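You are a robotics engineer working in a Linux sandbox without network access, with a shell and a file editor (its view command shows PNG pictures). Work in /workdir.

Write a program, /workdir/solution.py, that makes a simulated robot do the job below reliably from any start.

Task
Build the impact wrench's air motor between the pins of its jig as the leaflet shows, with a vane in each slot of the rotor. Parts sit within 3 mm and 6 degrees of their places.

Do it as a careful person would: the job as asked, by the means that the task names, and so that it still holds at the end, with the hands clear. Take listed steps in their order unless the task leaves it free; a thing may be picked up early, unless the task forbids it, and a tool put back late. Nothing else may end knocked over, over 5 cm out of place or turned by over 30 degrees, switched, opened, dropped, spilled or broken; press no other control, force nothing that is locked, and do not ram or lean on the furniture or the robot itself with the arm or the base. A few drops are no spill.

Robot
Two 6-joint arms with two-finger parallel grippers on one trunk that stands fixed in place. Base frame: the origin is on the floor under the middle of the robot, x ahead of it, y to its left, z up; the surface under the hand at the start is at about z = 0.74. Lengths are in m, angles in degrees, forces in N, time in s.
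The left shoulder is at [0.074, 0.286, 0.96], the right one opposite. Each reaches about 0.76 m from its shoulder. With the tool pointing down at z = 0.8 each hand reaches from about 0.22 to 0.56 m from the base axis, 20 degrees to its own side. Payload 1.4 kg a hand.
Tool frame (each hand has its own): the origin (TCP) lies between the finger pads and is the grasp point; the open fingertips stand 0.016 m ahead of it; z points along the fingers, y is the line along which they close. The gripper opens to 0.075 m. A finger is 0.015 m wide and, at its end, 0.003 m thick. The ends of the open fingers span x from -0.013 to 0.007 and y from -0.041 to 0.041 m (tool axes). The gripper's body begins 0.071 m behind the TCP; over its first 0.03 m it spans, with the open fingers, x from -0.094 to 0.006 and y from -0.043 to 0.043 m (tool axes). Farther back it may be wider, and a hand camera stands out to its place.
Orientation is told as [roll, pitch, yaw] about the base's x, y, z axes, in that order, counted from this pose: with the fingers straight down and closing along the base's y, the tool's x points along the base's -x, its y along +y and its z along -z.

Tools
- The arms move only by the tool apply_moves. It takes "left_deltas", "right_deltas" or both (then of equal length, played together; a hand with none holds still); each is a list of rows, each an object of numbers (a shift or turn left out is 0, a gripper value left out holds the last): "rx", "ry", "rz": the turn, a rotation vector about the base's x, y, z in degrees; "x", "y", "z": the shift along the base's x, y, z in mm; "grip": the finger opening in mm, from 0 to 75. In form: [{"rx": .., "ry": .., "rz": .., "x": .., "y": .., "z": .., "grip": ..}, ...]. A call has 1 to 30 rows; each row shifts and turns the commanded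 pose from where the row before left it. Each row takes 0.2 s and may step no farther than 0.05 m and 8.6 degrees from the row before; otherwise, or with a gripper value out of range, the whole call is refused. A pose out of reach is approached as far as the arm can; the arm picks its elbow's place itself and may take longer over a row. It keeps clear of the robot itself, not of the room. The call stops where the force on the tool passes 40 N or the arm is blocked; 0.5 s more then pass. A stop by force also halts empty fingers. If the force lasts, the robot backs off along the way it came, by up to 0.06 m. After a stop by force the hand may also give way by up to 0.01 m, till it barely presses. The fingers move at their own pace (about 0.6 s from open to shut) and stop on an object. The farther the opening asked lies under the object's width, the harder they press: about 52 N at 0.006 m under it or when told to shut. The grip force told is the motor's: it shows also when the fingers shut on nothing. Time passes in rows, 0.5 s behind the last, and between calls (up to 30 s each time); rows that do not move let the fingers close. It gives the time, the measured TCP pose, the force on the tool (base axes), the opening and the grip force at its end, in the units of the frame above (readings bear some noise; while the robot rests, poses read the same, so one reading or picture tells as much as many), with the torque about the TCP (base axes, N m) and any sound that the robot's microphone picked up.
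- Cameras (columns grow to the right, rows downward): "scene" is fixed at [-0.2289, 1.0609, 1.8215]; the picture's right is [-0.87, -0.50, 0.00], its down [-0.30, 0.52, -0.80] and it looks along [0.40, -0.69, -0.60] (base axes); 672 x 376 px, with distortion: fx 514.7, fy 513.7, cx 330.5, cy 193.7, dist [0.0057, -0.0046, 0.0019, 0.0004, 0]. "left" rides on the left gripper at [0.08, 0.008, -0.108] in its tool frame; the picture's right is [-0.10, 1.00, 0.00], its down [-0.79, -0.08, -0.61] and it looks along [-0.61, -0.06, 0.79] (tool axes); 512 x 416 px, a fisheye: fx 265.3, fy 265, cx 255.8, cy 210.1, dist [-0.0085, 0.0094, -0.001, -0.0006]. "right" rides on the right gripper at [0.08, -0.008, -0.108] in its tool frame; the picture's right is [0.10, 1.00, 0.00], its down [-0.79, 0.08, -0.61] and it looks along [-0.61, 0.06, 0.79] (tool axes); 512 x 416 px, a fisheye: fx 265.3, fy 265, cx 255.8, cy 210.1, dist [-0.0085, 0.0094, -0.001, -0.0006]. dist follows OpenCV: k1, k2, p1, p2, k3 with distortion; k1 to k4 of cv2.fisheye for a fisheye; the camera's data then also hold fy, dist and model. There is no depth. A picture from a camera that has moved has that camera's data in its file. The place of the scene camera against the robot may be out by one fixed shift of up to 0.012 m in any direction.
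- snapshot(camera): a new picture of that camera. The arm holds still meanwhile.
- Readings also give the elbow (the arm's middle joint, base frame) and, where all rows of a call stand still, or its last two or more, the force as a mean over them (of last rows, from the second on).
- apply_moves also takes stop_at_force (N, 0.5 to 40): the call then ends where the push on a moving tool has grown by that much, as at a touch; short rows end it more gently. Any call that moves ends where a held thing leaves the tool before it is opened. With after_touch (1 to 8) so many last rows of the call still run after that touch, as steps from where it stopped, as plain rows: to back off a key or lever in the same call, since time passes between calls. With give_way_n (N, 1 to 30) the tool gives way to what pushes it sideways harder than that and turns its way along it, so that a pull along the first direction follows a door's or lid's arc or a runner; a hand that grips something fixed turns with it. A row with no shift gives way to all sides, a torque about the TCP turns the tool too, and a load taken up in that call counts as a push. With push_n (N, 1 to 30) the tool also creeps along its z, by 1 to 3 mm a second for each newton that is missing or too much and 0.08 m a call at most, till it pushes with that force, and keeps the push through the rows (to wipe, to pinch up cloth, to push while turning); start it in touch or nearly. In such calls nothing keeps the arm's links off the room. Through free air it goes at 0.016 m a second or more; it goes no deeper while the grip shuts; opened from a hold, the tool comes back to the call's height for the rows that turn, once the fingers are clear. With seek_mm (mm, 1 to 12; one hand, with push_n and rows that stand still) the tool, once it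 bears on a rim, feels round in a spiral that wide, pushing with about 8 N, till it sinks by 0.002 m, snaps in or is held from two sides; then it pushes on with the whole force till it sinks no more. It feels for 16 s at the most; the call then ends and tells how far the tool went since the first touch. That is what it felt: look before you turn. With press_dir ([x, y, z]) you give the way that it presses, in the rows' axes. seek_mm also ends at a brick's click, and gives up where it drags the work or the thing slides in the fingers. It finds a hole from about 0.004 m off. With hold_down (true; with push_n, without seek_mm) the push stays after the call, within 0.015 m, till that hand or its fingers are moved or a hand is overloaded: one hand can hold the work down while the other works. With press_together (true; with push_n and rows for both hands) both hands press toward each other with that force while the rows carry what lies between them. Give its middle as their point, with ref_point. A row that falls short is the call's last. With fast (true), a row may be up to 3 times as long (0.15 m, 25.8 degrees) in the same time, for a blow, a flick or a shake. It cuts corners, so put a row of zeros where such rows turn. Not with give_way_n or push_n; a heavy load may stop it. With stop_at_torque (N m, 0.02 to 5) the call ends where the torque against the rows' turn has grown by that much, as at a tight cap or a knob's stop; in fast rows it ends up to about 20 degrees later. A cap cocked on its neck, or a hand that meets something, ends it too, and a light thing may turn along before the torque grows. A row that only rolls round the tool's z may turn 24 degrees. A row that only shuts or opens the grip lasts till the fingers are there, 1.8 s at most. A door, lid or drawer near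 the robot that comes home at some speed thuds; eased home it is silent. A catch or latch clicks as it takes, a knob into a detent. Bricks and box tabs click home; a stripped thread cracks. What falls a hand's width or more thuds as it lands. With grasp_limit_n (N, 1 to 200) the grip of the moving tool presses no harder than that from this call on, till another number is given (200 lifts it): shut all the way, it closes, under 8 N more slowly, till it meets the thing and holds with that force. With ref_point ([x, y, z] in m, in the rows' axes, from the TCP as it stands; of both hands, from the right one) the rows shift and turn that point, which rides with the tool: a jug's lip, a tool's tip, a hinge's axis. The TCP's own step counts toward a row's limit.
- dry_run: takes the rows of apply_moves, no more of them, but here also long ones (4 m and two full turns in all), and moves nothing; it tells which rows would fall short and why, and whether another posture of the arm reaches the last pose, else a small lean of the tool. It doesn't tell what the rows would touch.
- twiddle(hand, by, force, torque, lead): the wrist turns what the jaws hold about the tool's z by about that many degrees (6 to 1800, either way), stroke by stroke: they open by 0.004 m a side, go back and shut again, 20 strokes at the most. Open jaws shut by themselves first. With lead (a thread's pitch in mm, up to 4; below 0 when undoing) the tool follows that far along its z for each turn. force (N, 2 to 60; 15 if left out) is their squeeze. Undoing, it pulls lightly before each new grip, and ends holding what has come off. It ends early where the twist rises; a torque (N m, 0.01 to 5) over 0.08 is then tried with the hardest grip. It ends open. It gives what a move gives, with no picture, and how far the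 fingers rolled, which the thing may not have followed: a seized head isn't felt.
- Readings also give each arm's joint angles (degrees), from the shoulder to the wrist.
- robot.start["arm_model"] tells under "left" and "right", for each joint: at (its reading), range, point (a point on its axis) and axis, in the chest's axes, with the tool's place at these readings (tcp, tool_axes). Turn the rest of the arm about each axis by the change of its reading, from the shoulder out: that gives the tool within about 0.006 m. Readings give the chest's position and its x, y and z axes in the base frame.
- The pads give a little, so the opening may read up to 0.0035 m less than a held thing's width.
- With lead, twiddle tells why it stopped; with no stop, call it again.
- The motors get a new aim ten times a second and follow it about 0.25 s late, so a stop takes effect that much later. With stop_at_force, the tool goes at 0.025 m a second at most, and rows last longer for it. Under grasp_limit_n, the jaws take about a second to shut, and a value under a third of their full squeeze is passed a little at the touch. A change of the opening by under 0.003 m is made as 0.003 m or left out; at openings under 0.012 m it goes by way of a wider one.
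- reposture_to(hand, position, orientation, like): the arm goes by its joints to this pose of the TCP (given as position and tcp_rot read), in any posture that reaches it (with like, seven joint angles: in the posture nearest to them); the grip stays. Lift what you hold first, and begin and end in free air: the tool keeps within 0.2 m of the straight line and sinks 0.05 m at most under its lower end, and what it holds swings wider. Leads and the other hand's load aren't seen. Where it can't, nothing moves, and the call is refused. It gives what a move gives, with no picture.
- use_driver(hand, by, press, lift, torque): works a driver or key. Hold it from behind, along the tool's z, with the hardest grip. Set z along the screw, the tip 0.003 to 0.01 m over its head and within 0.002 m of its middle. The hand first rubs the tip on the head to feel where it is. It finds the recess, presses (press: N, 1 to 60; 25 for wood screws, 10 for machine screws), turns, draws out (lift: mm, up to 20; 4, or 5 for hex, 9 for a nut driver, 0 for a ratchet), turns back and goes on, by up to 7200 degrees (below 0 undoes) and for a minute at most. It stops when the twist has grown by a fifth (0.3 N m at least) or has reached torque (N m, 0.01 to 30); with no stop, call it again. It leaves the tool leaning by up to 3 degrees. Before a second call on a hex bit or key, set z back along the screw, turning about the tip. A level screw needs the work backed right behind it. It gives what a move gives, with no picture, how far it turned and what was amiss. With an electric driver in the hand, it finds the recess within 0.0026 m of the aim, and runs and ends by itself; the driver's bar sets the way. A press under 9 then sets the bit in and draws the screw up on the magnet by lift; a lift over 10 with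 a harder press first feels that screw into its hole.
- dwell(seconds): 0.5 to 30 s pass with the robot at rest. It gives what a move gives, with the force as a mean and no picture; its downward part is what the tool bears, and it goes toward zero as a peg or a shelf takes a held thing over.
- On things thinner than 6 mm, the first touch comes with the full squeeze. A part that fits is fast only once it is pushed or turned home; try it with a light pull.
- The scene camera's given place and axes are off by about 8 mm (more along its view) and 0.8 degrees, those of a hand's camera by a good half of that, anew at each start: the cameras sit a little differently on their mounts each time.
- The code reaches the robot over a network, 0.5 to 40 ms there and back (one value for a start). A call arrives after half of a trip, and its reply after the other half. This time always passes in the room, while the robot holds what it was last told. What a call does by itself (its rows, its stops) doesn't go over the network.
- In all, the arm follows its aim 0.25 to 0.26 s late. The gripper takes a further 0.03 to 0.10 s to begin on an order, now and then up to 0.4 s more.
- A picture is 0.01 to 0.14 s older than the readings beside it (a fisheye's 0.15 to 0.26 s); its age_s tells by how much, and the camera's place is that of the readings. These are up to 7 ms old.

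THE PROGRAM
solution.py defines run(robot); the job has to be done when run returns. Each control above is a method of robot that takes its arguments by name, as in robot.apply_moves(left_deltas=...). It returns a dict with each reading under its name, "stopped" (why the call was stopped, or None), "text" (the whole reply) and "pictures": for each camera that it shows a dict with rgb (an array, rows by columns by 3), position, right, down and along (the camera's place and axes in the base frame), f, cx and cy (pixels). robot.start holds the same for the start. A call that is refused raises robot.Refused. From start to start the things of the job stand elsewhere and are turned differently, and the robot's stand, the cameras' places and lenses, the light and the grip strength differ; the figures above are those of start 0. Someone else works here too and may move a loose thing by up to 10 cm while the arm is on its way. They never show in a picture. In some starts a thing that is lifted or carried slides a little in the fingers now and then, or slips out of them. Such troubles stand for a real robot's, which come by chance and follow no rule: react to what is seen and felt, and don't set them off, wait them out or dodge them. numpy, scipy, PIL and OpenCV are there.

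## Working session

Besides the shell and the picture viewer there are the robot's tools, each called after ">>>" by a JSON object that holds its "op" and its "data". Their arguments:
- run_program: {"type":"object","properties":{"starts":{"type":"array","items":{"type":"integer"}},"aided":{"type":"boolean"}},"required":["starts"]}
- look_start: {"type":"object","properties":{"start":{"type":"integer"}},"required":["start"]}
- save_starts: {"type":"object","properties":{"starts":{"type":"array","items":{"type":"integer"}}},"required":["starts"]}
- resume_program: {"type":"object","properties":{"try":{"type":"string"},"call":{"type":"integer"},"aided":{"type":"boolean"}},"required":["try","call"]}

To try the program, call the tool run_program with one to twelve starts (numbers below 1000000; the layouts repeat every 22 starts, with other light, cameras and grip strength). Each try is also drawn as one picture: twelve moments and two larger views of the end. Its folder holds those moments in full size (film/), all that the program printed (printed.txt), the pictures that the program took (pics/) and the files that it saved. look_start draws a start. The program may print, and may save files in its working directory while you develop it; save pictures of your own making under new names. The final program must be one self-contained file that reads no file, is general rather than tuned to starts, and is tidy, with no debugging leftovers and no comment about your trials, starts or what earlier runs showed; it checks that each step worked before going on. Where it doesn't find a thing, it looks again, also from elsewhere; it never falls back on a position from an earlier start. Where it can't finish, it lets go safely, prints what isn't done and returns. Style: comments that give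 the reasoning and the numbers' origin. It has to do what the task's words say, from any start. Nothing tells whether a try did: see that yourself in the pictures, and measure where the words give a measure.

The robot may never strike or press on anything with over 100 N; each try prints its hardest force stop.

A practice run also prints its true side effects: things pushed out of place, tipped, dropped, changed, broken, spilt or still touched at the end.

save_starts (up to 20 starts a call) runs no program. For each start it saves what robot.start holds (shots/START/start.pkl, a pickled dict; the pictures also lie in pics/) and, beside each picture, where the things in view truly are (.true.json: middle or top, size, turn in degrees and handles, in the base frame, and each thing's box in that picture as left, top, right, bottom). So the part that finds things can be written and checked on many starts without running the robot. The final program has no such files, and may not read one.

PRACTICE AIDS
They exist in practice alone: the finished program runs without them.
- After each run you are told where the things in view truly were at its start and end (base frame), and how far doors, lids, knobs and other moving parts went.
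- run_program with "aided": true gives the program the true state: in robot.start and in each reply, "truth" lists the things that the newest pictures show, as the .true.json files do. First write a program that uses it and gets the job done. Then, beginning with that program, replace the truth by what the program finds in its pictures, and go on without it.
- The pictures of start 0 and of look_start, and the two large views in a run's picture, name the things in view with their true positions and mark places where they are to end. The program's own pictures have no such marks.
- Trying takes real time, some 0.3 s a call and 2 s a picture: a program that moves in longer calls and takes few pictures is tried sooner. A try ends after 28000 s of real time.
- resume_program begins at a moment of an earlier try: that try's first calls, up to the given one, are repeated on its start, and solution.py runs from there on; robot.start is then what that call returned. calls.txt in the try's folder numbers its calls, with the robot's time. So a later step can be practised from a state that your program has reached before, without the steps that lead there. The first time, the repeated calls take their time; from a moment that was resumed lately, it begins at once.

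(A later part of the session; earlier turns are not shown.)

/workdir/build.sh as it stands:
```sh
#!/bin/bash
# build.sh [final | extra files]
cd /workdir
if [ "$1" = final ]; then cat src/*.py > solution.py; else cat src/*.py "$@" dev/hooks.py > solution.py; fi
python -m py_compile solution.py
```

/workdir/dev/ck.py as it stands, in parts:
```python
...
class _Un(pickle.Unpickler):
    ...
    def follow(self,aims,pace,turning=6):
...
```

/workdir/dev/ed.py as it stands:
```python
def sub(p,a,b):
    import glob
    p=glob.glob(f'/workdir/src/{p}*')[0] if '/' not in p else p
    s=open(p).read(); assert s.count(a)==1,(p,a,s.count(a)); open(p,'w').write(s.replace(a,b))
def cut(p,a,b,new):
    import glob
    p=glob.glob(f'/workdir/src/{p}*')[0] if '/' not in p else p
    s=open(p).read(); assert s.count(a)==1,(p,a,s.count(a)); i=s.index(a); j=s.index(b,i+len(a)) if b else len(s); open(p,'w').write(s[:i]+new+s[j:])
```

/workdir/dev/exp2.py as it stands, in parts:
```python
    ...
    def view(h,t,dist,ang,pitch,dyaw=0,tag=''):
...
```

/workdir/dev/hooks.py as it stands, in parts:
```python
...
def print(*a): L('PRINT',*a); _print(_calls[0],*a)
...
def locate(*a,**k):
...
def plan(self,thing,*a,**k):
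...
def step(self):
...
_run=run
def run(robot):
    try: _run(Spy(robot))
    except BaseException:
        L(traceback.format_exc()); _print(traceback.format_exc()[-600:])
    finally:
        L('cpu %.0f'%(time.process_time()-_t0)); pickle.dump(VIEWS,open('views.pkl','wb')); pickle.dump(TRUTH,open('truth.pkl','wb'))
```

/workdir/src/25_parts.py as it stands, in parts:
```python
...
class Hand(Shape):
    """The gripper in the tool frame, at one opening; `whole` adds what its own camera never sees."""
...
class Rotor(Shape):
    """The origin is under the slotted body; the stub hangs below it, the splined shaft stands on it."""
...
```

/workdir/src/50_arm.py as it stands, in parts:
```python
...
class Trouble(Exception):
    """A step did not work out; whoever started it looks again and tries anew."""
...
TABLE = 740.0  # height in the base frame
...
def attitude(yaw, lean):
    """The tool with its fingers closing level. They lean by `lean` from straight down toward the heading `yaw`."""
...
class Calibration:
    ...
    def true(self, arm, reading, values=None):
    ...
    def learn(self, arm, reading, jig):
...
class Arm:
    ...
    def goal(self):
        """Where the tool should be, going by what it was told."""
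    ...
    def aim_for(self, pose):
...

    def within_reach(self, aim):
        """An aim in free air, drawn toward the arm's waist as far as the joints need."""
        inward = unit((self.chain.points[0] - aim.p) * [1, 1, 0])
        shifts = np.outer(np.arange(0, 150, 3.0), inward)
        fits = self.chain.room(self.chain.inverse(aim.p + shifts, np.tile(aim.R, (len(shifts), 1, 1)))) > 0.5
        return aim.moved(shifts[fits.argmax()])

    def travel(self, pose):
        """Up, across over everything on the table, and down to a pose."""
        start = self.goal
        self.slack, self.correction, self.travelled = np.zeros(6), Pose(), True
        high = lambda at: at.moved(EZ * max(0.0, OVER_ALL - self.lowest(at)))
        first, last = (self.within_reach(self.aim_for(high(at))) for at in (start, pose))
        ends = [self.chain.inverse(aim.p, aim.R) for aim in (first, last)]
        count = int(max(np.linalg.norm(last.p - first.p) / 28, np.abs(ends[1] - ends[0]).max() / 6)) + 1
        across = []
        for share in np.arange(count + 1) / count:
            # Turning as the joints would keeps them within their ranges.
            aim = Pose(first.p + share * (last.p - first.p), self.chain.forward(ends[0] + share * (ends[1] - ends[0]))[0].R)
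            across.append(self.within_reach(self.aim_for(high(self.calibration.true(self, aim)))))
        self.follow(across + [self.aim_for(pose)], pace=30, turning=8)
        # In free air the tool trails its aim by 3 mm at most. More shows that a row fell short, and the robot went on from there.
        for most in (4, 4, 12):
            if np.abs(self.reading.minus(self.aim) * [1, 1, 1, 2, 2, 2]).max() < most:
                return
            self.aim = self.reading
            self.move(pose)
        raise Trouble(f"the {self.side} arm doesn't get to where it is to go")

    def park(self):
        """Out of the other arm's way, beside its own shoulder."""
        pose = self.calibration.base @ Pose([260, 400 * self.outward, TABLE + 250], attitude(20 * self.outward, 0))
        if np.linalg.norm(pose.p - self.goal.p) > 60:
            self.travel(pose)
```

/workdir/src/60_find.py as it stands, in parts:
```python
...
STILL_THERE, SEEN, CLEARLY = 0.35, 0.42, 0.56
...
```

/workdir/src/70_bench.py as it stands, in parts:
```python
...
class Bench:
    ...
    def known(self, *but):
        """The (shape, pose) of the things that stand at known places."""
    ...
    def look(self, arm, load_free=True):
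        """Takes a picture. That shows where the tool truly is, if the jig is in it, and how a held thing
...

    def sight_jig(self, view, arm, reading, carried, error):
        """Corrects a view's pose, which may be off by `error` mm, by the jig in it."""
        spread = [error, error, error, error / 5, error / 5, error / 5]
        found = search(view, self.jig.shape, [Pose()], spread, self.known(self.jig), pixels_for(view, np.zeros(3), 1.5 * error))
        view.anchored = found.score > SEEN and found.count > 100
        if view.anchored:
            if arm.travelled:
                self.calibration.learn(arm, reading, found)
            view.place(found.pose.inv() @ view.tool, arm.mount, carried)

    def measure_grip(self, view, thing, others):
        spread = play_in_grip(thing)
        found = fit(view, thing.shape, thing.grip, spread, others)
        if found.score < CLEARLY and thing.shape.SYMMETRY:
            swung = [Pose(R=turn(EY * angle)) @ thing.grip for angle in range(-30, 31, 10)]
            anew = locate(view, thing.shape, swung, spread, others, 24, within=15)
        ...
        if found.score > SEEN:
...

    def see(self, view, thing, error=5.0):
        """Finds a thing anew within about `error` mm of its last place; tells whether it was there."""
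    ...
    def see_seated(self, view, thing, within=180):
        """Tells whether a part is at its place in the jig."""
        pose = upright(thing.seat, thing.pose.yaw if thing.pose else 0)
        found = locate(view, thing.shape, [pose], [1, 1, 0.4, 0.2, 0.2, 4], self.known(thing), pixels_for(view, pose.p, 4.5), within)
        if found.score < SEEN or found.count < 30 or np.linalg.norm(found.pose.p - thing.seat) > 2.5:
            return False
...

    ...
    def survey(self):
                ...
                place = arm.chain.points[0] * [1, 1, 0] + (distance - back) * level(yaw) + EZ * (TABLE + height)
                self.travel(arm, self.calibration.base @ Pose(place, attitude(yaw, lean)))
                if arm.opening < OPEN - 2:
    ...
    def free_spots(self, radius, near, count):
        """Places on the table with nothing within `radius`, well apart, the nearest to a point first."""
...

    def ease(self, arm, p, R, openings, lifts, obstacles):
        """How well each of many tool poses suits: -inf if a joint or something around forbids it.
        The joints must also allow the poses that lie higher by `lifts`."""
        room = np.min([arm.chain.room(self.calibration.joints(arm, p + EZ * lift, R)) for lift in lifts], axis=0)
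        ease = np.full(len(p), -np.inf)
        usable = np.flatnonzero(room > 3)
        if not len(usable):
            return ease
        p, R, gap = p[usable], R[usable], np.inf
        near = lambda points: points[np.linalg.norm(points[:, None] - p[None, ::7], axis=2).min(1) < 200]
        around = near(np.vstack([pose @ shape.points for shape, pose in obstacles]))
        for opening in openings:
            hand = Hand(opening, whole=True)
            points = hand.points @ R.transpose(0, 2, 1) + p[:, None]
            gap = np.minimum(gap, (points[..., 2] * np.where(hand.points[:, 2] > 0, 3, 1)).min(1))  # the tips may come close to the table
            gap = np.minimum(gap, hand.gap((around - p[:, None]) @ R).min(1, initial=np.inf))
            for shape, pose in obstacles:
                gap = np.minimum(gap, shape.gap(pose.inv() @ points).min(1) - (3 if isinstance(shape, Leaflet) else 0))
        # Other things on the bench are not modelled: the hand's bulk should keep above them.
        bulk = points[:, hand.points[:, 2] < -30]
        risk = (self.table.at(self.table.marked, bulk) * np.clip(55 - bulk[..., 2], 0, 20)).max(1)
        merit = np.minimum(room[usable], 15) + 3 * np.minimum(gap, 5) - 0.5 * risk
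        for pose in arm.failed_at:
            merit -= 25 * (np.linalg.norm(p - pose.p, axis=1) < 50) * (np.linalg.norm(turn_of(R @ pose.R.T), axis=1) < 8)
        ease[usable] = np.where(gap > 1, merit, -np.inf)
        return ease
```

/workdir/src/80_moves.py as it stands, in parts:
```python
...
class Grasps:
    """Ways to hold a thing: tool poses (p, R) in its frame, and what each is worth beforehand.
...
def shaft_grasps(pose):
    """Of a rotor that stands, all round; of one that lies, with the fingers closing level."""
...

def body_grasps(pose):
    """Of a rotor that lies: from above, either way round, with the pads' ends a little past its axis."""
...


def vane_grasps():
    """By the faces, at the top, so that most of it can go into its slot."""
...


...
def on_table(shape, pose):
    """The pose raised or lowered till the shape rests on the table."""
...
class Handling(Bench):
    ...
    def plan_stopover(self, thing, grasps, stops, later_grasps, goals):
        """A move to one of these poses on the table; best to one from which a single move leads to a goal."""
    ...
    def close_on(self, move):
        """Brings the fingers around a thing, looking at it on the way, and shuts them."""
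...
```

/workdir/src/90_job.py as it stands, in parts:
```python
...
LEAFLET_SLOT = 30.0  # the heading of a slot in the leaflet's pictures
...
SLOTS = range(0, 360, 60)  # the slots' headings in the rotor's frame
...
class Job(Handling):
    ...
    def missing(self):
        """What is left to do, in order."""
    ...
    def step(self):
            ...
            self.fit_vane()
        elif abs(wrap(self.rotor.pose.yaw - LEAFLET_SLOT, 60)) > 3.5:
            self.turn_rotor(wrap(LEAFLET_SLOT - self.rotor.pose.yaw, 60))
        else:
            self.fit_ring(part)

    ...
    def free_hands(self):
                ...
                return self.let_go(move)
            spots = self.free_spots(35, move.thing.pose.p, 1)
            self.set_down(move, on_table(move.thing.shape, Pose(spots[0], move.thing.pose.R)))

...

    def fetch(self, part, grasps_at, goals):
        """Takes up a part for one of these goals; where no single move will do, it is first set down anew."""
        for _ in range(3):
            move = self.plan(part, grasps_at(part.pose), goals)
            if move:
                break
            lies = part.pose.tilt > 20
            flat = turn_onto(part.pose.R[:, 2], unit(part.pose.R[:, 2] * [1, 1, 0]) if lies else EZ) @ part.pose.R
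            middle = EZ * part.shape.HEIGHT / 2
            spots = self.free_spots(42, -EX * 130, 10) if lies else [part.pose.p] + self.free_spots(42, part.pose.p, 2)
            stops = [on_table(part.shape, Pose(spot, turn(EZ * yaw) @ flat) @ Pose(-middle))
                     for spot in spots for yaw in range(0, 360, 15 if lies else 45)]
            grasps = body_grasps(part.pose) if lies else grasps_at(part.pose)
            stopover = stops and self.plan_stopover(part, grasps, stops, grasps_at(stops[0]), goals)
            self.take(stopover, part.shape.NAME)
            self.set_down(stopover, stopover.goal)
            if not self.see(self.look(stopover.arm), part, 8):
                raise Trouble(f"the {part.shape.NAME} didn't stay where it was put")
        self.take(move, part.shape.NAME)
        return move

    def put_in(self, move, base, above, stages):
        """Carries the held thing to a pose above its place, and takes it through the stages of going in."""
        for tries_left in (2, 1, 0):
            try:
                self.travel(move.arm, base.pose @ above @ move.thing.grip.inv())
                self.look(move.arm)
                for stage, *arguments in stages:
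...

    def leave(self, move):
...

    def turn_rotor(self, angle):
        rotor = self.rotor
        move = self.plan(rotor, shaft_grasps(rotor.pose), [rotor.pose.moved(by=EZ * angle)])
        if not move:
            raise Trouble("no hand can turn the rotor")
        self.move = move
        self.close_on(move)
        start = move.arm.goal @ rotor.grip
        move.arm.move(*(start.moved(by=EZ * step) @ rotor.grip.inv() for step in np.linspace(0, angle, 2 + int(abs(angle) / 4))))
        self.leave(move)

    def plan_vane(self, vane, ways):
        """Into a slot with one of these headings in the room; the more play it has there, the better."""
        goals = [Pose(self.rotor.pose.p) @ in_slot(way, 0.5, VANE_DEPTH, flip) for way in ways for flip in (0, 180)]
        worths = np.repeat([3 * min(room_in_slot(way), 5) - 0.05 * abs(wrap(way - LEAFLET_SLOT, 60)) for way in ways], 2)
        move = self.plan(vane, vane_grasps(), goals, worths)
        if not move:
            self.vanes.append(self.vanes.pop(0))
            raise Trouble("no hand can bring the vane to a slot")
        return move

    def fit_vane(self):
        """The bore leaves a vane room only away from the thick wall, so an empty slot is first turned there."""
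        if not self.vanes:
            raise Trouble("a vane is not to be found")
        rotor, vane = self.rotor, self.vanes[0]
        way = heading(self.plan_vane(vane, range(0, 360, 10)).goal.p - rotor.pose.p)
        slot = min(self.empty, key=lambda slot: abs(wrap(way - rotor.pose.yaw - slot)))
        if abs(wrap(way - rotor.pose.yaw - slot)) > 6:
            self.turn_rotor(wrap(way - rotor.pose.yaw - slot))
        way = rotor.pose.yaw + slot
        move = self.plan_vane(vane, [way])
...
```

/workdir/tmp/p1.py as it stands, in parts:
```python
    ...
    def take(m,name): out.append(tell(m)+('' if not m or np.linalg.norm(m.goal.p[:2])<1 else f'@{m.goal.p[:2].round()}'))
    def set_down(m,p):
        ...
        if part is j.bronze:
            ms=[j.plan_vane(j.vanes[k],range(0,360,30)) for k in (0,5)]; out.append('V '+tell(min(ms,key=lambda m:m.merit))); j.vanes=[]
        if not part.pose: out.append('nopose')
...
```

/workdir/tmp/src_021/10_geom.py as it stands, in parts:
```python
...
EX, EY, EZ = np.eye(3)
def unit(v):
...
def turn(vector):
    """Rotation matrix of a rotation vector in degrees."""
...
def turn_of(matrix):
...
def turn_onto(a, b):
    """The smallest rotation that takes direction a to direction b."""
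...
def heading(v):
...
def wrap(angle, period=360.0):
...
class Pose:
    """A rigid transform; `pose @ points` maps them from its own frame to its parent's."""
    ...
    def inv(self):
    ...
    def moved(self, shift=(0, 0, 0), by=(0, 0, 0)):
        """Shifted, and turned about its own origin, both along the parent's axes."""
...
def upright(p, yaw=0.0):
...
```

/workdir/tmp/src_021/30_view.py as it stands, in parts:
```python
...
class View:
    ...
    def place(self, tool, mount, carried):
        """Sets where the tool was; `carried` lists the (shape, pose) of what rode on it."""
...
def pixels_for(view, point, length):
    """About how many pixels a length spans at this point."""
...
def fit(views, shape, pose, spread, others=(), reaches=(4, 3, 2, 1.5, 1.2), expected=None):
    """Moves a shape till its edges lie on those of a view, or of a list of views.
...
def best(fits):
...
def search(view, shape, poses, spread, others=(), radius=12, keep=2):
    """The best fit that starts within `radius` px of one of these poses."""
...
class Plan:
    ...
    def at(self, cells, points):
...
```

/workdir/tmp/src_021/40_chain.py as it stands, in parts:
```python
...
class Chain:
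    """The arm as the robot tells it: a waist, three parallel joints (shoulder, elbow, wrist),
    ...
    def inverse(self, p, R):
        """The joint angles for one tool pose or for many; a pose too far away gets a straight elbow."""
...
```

```bash
cd /workdir && cp -r src tmp/src_026 && cat > tmp/e1.py <<'EOF'
exec(open('/workdir/dev/ed.py').read())
# travel margins
cut('50','    def within_reach(self, aim):','    def travel(self, pose):','''    def within_reach(self, aim, margin=0.5, elbow=Chain.LEAST_ELBOW):
        """An aim in free air, drawn toward the arm's waist till the joints have this margin and the elbow this bend."""
        inward = unit((self.chain.points[0] - aim.p) * [1, 1, 0])
        shifts = np.outer(np.arange(0, 150, 3.0), inward)
        joints = self.chain.inverse(aim.p + shifts, np.tile(aim.R, (len(shifts), 1, 1)))
        lack = np.maximum(margin - self.chain.room(joints), elbow - joints[:, 2]).clip(0)
        return aim.moved(shifts[lack.round().argmin()])

''')
sub('50','''            across.append(self.within_reach(self.aim_for(high(self.calibration.true(self, aim)))))
        self.follow(across + [self.aim_for(pose)], pace=30, turning=8)''','''            # On the move, an elbow that is nearly straight overshoots to its end.
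            across.append(self.within_reach(self.aim_for(high(self.calibration.true(self, aim))), 4, 48))
        self.follow([first, *across, last, self.aim_for(pose)], pace=30, turning=8)''')
sub('50','''        pose = self.calibration.base @ Pose([260, 400 * self.outward, TABLE + 250], attitude(20 * self.outward, 0))''',
'''        pose = self.calibration.true(self, Pose([260, 400 * self.outward, TABLE + 250], attitude(20 * self.outward, 0)))''')
sub('70','self.travel(arm, self.calibration.base @ Pose(place, attitude(yaw, lean)))','self.travel(arm, self.calibration.true(arm, arm.within_reach(Pose(place, attitude(yaw, lean)))))')
# anchor on the cylinder
cut('70','    def sight_jig(','    def measure_grip(','''    def sight_jig(self, view, arm, reading, carried, error):
        """Corrects a view's pose, which may be off by `error` mm, by the jig in it, or else by the cylinder that sits in that."""
        spread = [error, error, error, error / 5, error / 5, error / 5]
        for anchor in [self.jig] + [self.cylinder] * (self.cylinder.holder is self.jig):
            pose = anchor.pose
            found = search(view, anchor.shape, [pose], spread, self.known(anchor), pixels_for(view, pose.p, 1.5 * error))
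            view.anchored = found.score > SEEN and found.count > 100
            if view.anchored:
                if arm.travelled and anchor is self.jig:
                    self.calibration.learn(arm, reading, found)
                view.place(pose @ found.pose.inv() @ view.tool, arm.mount, carried)
                return

''')
sub('70','''        pose = upright(thing.seat, thing.pose.yaw if thing.pose else 0)
        found = locate(view, thing.shape, [pose], [1, 1, 0.4, 0.2, 0.2, 4], self.known(thing), pixels_for(view, pose.p, 4.5), within)
''','''        pose, spread, others = upright(thing.seat, thing.pose.yaw if thing.pose else 0), [1, 1, 0.4, 0.2, 0.2, 4], self.known(thing)
        # In the stack, rims lie close to each other, and a search by the outline may slip to a neighbour's.
        found = best([fit(view, thing.shape, pose, spread, others),
                      locate(view, thing.shape, [pose], spread, others, pixels_for(view, pose.p, 4.5), within)])
''')
cut('70','    def ease(self','','''    def ease(self, arm, p, R, openings, lifts, obstacles):
        """How well each of many tool poses suits: -inf if a joint or something around forbids it.
        The joints must also allow the poses that lie higher by `lifts`."""
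        room = np.min([arm.chain.room(self.calibration.joints(arm, p + EZ * lift, R)) for lift in lifts], axis=0)
        ease, usable = np.full(len(p), -np.inf), np.flatnonzero(room > 3)
        hands = [Hand(opening, whole=True) for opening in openings]
        for first in range(0, len(usable), 200):  # a few at a time, to spare memory
            some = usable[first:first + 200]
            ease[some] = np.minimum(room[some], 15) + np.min([self.leeway(hand, p[some], R[some], obstacles) for hand in hands], axis=0)
        for pose in arm.failed_at:
            ease -= 25 * (np.linalg.norm(p - pose.p, axis=1) < 50) * (np.linalg.norm(turn_of(R @ pose.R.T), axis=1) < 8)
        return ease

    def leeway(self, hand, p, R, obstacles):
        """Rates how clear of everything a hand is at each of these poses."""
        points = hand.points @ R.transpose(0, 2, 1) + p[:, None]
        gap = (points[..., 2] * np.where(hand.points[:, 2] > 0, 3, 1)).min(1)  # the tips may come close to the table
        around = np.vstack([pose @ shape.points for shape, pose in obstacles])
        around = around[np.linalg.norm(around[:, None] - p[None, ::7], axis=2).min(1) < 200]
        gap = np.minimum(gap, hand.gap((around - p[:, None]) @ R).min(1, initial=np.inf))
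        for shape, pose in obstacles:
            gap = np.minimum(gap, shape.gap(pose.inv() @ points).min(1) - (3 if isinstance(shape, Leaflet) else 0))
        # Other things on the bench are not modelled: the hand's bulk should keep above them.
        bulk = points[:, hand.points[:, 2] < -30]
        risk = (self.table.at(self.table.marked, bulk) * np.clip(55 - bulk[..., 2], 0, 20)).max(1)
        return np.where(gap > 1, 3 * np.minimum(gap, 5) - 0.5 * risk, -np.inf)
''')
cut('90','    def turn_rotor(self, angle):','    def plan_vane(','''    def turn_rotor(self, angle):
        """By this angle or, where no hand can do that in one go, by a part of it."""
        rotor, shares = self.rotor, np.array([1, 0.5, 0.25])
        goals = [rotor.pose.moved(by=EZ * share * np.clip(angle, -70, 70)) for share in shares]
        move = self.plan(rotor, shaft_grasps(rotor.pose), goals, 30 * shares)
        if not move:
            raise Trouble("no hand can turn the rotor")
        self.move, angle = move, wrap(move.goal.yaw - rotor.pose.yaw)
        self.close_on(move)
        start = move.arm.goal @ rotor.grip
        move.arm.move(*(start.moved(by=EZ * step) @ rotor.grip.inv() for step in np.linspace(0, angle, 2 + int(abs(angle) / 4))))
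        self.leave(move)

    def bring_slot(self, slots, way, within):
        """Turns the rotor till one of these slots has this heading in the room; tells which one."""
        for attempt in range(12):
            slot = min(slots, key=lambda slot: abs(wrap(way - self.rotor.pose.yaw - slot)))
            angle = wrap(way - self.rotor.pose.yaw - slot)
            if abs(angle) < within + min(0.5 * attempt, 2):
                return slot
            self.turn_rotor(angle)
        raise Trouble("the rotor doesn't follow the hand")

''')
sub('90','''        elif abs(wrap(self.rotor.pose.yaw - LEAFLET_SLOT, 60)) > 3.5:
            self.turn_rotor(wrap(LEAFLET_SLOT - self.rotor.pose.yaw, 60))
        else:
''','''        else:
            self.bring_slot(SLOTS, LEAFLET_SLOT, 2.5)
''')
sub('90','''        way = heading(self.plan_vane(vane, range(0, 360, 10)).goal.p - rotor.pose.p)
        slot = min(self.empty, key=lambda slot: abs(wrap(way - rotor.pose.yaw - slot)))
        if abs(wrap(way - rotor.pose.yaw - slot)) > 6:
            self.turn_rotor(wrap(way - rotor.pose.yaw - slot))
''','''        slot = self.bring_slot(self.empty, heading(self.plan_vane(vane, range(-100, 101, 10)).goal.p - rotor.pose.p), 5.5)
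''')
EOF
python tmp/e1.py && cat dev/common.py | head -30 && cat dev/offline.py
```

```text
import sys, glob, pickle, json, os
sys.path.insert(0,'/workdir/tmp'); sys.path.insert(0,'/workdir/dev')
from sheet import sheet
for _f in sorted(glob.glob('/workdir/src/*.py')): exec(compile(open(_f).read(),_f,'exec'))
exec(open('/workdir/dev/data.py').read())
np.set_printoptions(precision=2,suppress=True,linewidth=170)
def overlay(view,items,sc=3,crop=None,gamma=0.7,rot=True,pad=25):
    """items: list of world edge arrays"""
    pts=[view.pixels(e[:,:3]) for e in items]
    if crop is None:
        a=np.vstack(pts); lo=np.maximum(a.min(0)-pad,0).astype(int); hi=np.minimum(a.max(0)+pad,[512,416]).astype(int); crop=[*lo,*hi]
    im=(255*(view.rgb[crop[1]:crop[3],crop[0]:crop[2],::-1]/255)**gamma).astype(np.uint8)
    if sc is None or sc>20: sc=min(8,(sc or 600)/max(im.shape[:2]))
    im=cv2.resize(im,None,fx=sc,fy=sc,interpolation=cv2.INTER_CUBIC)
    cols=[(0,0,255),(255,0,255),(255,255,0),(0,255,255),(0,255,0),(255,0,0)]
    for k,p in enumerate(pts):
        for q in p: cv2.circle(im,tuple((((q-crop[:2]+.5)*sc-.5)*16).astype(int)),14,cols[k%6],-1,cv2.LINE_AA,4)
    return cv2.rotate(im,cv2.ROTATE_180) if rot else im
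from kin import rpy2R
def mount0(h):
    sg=1 if h=='left' else -1
    return Pose([80,7.7*sg,-108.3],Rotation.from_matrix(np.array([[-97*sg,995,0],[-787,-77*sg,-612],[-609,-60*sg,791]]).T/1000).as_matrix())
def fit_dims(cls,names,obs,iters=(2,1.5,1.5,1.2,1.2,1.2),prior=.5):
    """obs: list of [view, pose, others]"""
    def make(d):
        s=cls.__new__(cls); s.__dict__.update(zip(names,d)); s.__init__(); return s
    d=np.array([getattr(cls,n) for n in names],float)
    for reach in iters:
        H=np.eye(len(d))*prior; g=np.zeros(len(d)); K=[]; rs=[]; sh=make(d); shs=[make(d+1e-4*e) for e in np.eye(len(d))]
        for v,pose,others in obs:
# offline Job for each layout from the stored surveys (cached)
exec(open('/workdir/dev/common.py').read())
def offline_job(S):
    st,L=survey(S); rb=FakeRobot(); rb.start=st
    job=Job(rb); views,T,base=survey_views(S)
    bp,bR,job.calibration.values,job.calibration.covariance,M=pickle.load(open('/workdir/tmp/cal.pkl','rb'))[S]; job.calibration.base=Pose(bp,bR)
    job.jig.pose=Pose(); job.overview=views; job.table=Plan(views,*WORK_AREA,10,[],not_table)
    for t,p in zip(job.things,pickle.load(open(f'/workdir/tmp/poses{S}.pkl','rb'))): t.pose=Pose(*p) if p else None
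    job.T=T; job.base=base
    return job
def att(T): z=T.R[:,2]; yaw=heading(np.cross(T.R[:,1],EZ)); return f'{yaw:4.0f}/{np.degrees(np.arctan2(z@level(yaw),-z[2])):2.0f}'
def tell(m,start=None): return f'{m.arm.side[0]} m{m.merit:3.0f} {att((start or m.thing.pose)@m.grasp)}>{att(m.goal@m.grasp)}' if m else '--NONE--'.ljust(22)
```

```bash
cd /workdir && cat > tmp/e2.py <<'EOF'
exec(open('/workdir/dev/ed.py').read())
cut('80','def body_grasps(pose):','def vane_grasps():','''def lying_grasps(pose):
    """Of a rotor that lies: from above, either way round, with the pads' ends a little past its axis.
    First by the body, then by the shaft, for when the body lies against something."""
    leans = [side * lean for side in (1, -1) for lean in range(40, 141, 5)]
    for radius, past, heights, lift in ((Rotor.RADIUS, 2, (14, 20), 45), (Rotor.SHAFT_R, 5, (52,), 35)):
        places = lambda lean: [(-past * np.sign(lean), height) for height in heights]
        grasps = Grasps(Rotor(), heading(pose.R[2]) + np.array([0, 180]), leans, places, 2 * radius, 2 * radius + 24, lift)
        grasps.worth += 0.15 * (np.abs(grasps.lean - 15) - np.abs(np.abs(grasps.lean) - 90))
        yield grasps


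''')
cut('90','    def fetch(self','    def put_in(','''    def fetch(self, part, grasps_at, goals):
        """Takes up a part for one of these goals; where no single move will do, it is first set down anew."""
        for _ in range(3):
            move = self.plan(part, grasps_at(part.pose), goals)
            if move:
                break
            self.rearrange(part, grasps_at, goals)
        self.take(move, part.shape.NAME)
        return move

    def rearrange(self, part, grasps_at, goals):
        """Turns a part on the table, or moves it to a free place, to where a hand gets it better."""
        lies = part.pose.tilt > 20
        flat = turn_onto(part.pose.R[:, 2], unit(part.pose.R[:, 2] * [1, 1, 0]) if lies else EZ) @ part.pose.R
        middle = EZ * part.shape.HEIGHT / 2
        spots = self.free_spots(42, -EX * 130, 10) if lies else [part.pose.p] + self.free_spots(42, part.pose.p, 2)
        stops = [on_table(part.shape, Pose(spot, turn(EZ * yaw) @ flat) @ Pose(-middle))
                 for spot in spots for yaw in range(0, 360, 15 if lies else 45)]
        move = None
        for grasps in lying_grasps(part.pose) if lies else [grasps_at(part.pose)]:
            move = move or stops and self.plan_stopover(part, grasps, stops, grasps_at(stops[0]), goals)
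        self.take(move, part.shape.NAME)
        self.set_down(move, move.goal)
        if not self.see(self.look(move.arm), part, 8):
            raise Trouble(f"the {part.shape.NAME} didn't stay where it was put")

''')
cut('90','def run(robot):','','''def run(robot):
    job, troubles = Job(robot), []
    while job.missing() and troubles.count(len(job.missing())) < 8:
        try:
            job.step()
        except (Trouble, robot.Refused) as trouble:
            print(f"{trouble}; looking again")
            troubles.append(len(job.missing()))
            job.in_doubt = True
    for last_step in [job.free_hands] + [arm.park for arm in job.arms]:
        for _ in range(3):
            try:
                last_step()
                break
            except (Trouble, robot.Refused) as trouble:
                print(trouble)
    print("not done: " + ", ".join(job.missing()) if job.missing() else "the air motor is built")
''')
sub('90','''            spots = self.free_spots(35, move.thing.pose.p, 1)
            self.set_down(move, on_table(move.thing.shape, Pose(spots[0], move.thing.pose.R)))''','''            spot = next(iter(self.free_spots(35, move.thing.pose.p, 1)), move.thing.pose.p)
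            self.set_down(move, on_table(move.thing.shape, Pose(spot, move.thing.pose.R)))''')
EOF
python tmp/e2.py && sed -i 's/j.plan_vane(j.vanes\[k\],range(0,360,30))/j.plan_vane(j.vanes[k],range(-90,91,30))/' tmp/p1.py && (time python tmp/p1.py 0 > tmp/p1a.txt 2>&1 & python tmp/p1.py 1 > tmp/p1b.txt 2>&1; wait) 2>&1 | grep real; cat tmp/p1a.txt tmp/p1b.txt | sort -n | cut -c1-230
```

```text
real	1m41.625s
0 491  -2 l m 53 -0/30> -54/30|l m 59 9/20> -66/20|r m 58 -30/26> 0/25|V r m 68 89/25> 30/25|l m 50 60/20> -66/20
1 549  59 l m 53 -63/29> -54/30|l m 52 -97/39> 36/40|r m 53 22/40> 20/40|V l m 61 -80/34> -30/35|l m 50 25/25> -66/25
2 500  56 l m 53 -51/20> -48/20|l m 60 -107/15> -66/15|l m 56 -41/30> -10/30|V l m 68 -91/25> -30/25|l m 51 -23/15> -60/15
3 493  15 l m 53 -20/30> -54/30|l m 59 -8/20> -78/20|r m 58 29/26> 10/25|V r m 68 79/26> 30/25|l m 50 57/20> -84/20
4 498   2 l m 53 52/29> -54/30|l m 57 57/36> -96/35|r m 58 27/26> 10/25|V r m 68 77/25> 30/25|l m 50 -39/20> -66/20
5 441  14 r m 54 143/10> 78/10|r m 60 -48/15> 90/15|r m 60 36/15> 20/15|V l m 73 -104/15> -30/15|l m 51 -53/14> -90/15
6 562  53 l m 53 -81/30> -54/30|l m116 35/25> -55/25@[ 10. 228.]|l m 58 11/30> -60/30|l m 53 -27/41> 0/40|V l m 61 -87/34> -30/35|l m 49 38/30> -66/30
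7 557  -4 r m 53 26/30> 54/30|r m 57 -57/35> 54/35|r m104 -1/33> 74/ 5@[-138. -27.]|l m 46 74/-40> -17/50|V r m 61 90/36> 30/35|l m 45 52/36> -66/35
8 497  63 l m 53 68/29> -54/30|l m 58 -69/25> 48/25|l m 58 -30/25> 0/25|V l m 71 -90/20> -30/20|l m 51 77/15> -90/15
9 508   6 l m 53 -43/30> -54/30|l m 35 84/25> -90/25|r m 58 44/26> 20/25|V r m 65 88/26> 30/25|l m 50 -78/20> -54/20
10 489 -47 l m 53 12/30> -54/30|l m118 -100/15> 35/15@[-74. 258.]|l m 58 -79/25> -60/25|r m 59 20/21> 0/20|V r m 71 80/19> 30/20|l m 50 -97/25> -66/25
11 500  11 l m 53 -1/29> -54/30|l m 59 9/20> -66/20|r m 58 50/26> 20/25|V r m 67 90/25> 30/25|l m 50 -60/21> -66/20
12 487   9 l m 53 -103/29> -54/30|l m 59 -27/20> -78/20|r m 58 25/26> 0/25|V r m 68 85/26> 30/25|l m 50 -75/20> -84/20
13 600 -39 l m 32 -19/49> -30/50|r m 56 48/40> 60/40|r m 53 -24/41> 0/40|V r m 60 -83/40> 30/40|l m 46 -27/46> -48/45
14 556   6 l m 53 -101/30> -54/30|l m 34 -87/50> 30/50|r m 94 -3/35> 72/35@[-72. 75.]|l m 43 72/-40> -17/50|V l m 61 -92/35> -30/35|l m 49 -25/31> -54/30
15 500  17 l m 53 -73/29> -54/30|l m 44 -113/34> 36/35|r m 58 11/26> 30/25|V r m 65 101/31> 30/30|l m 50 39/20> -66/20
16 501  63 l m 53 -25/30> -54/30|l m 57 -91/19> 42/20|l m 56 -65/29> -90/30|V l m 71 -95/19> -30/20|l m 51 -32/15> -90/15
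17 499  44 l m 53 -98/29> -54/30|l m 59 11/20> -84/20|r m 98 -6/31> 69/20@[-127. 43.]|l m 42 69/-40> -17/50|V l m 68 -94/25> -30/25|l m 51 -23/15> -60/15
18 496   6 l m 53 -43/30> -54/30|l m 59 -86/20> -66/20|r m101 -33/25> 42/25@[-177. 141.]|l m 46 42/-40> -17/50|V r m 68 70/25> 30/25|l m 50 -74/20> -66/20
19 489   2 l m 53 53/30> -54/30|l m 59 -29/20> -72/20|r m 58 20/26> 0/25|V r m 68 80/25> 30/25|l m 50 83/20> -66/20
20 548  59 l m 53 -61/30> -54/30|l m 58 -130/25> -54/25|r m 53 -1/40> 20/40|V r m 60 99/41> 30/40|l m 50 -18/25> -54/25
21 550  57 l m 53 -98/30> -54/30|l m 56 -86/30> -42/30|l m 53 -28/41> 0/40|V l m 61 -88/34> -30/35|l m 50 -82/25> -54/25
```

```bash
cd /workdir && ./build.sh
```

```text
(no output)
```

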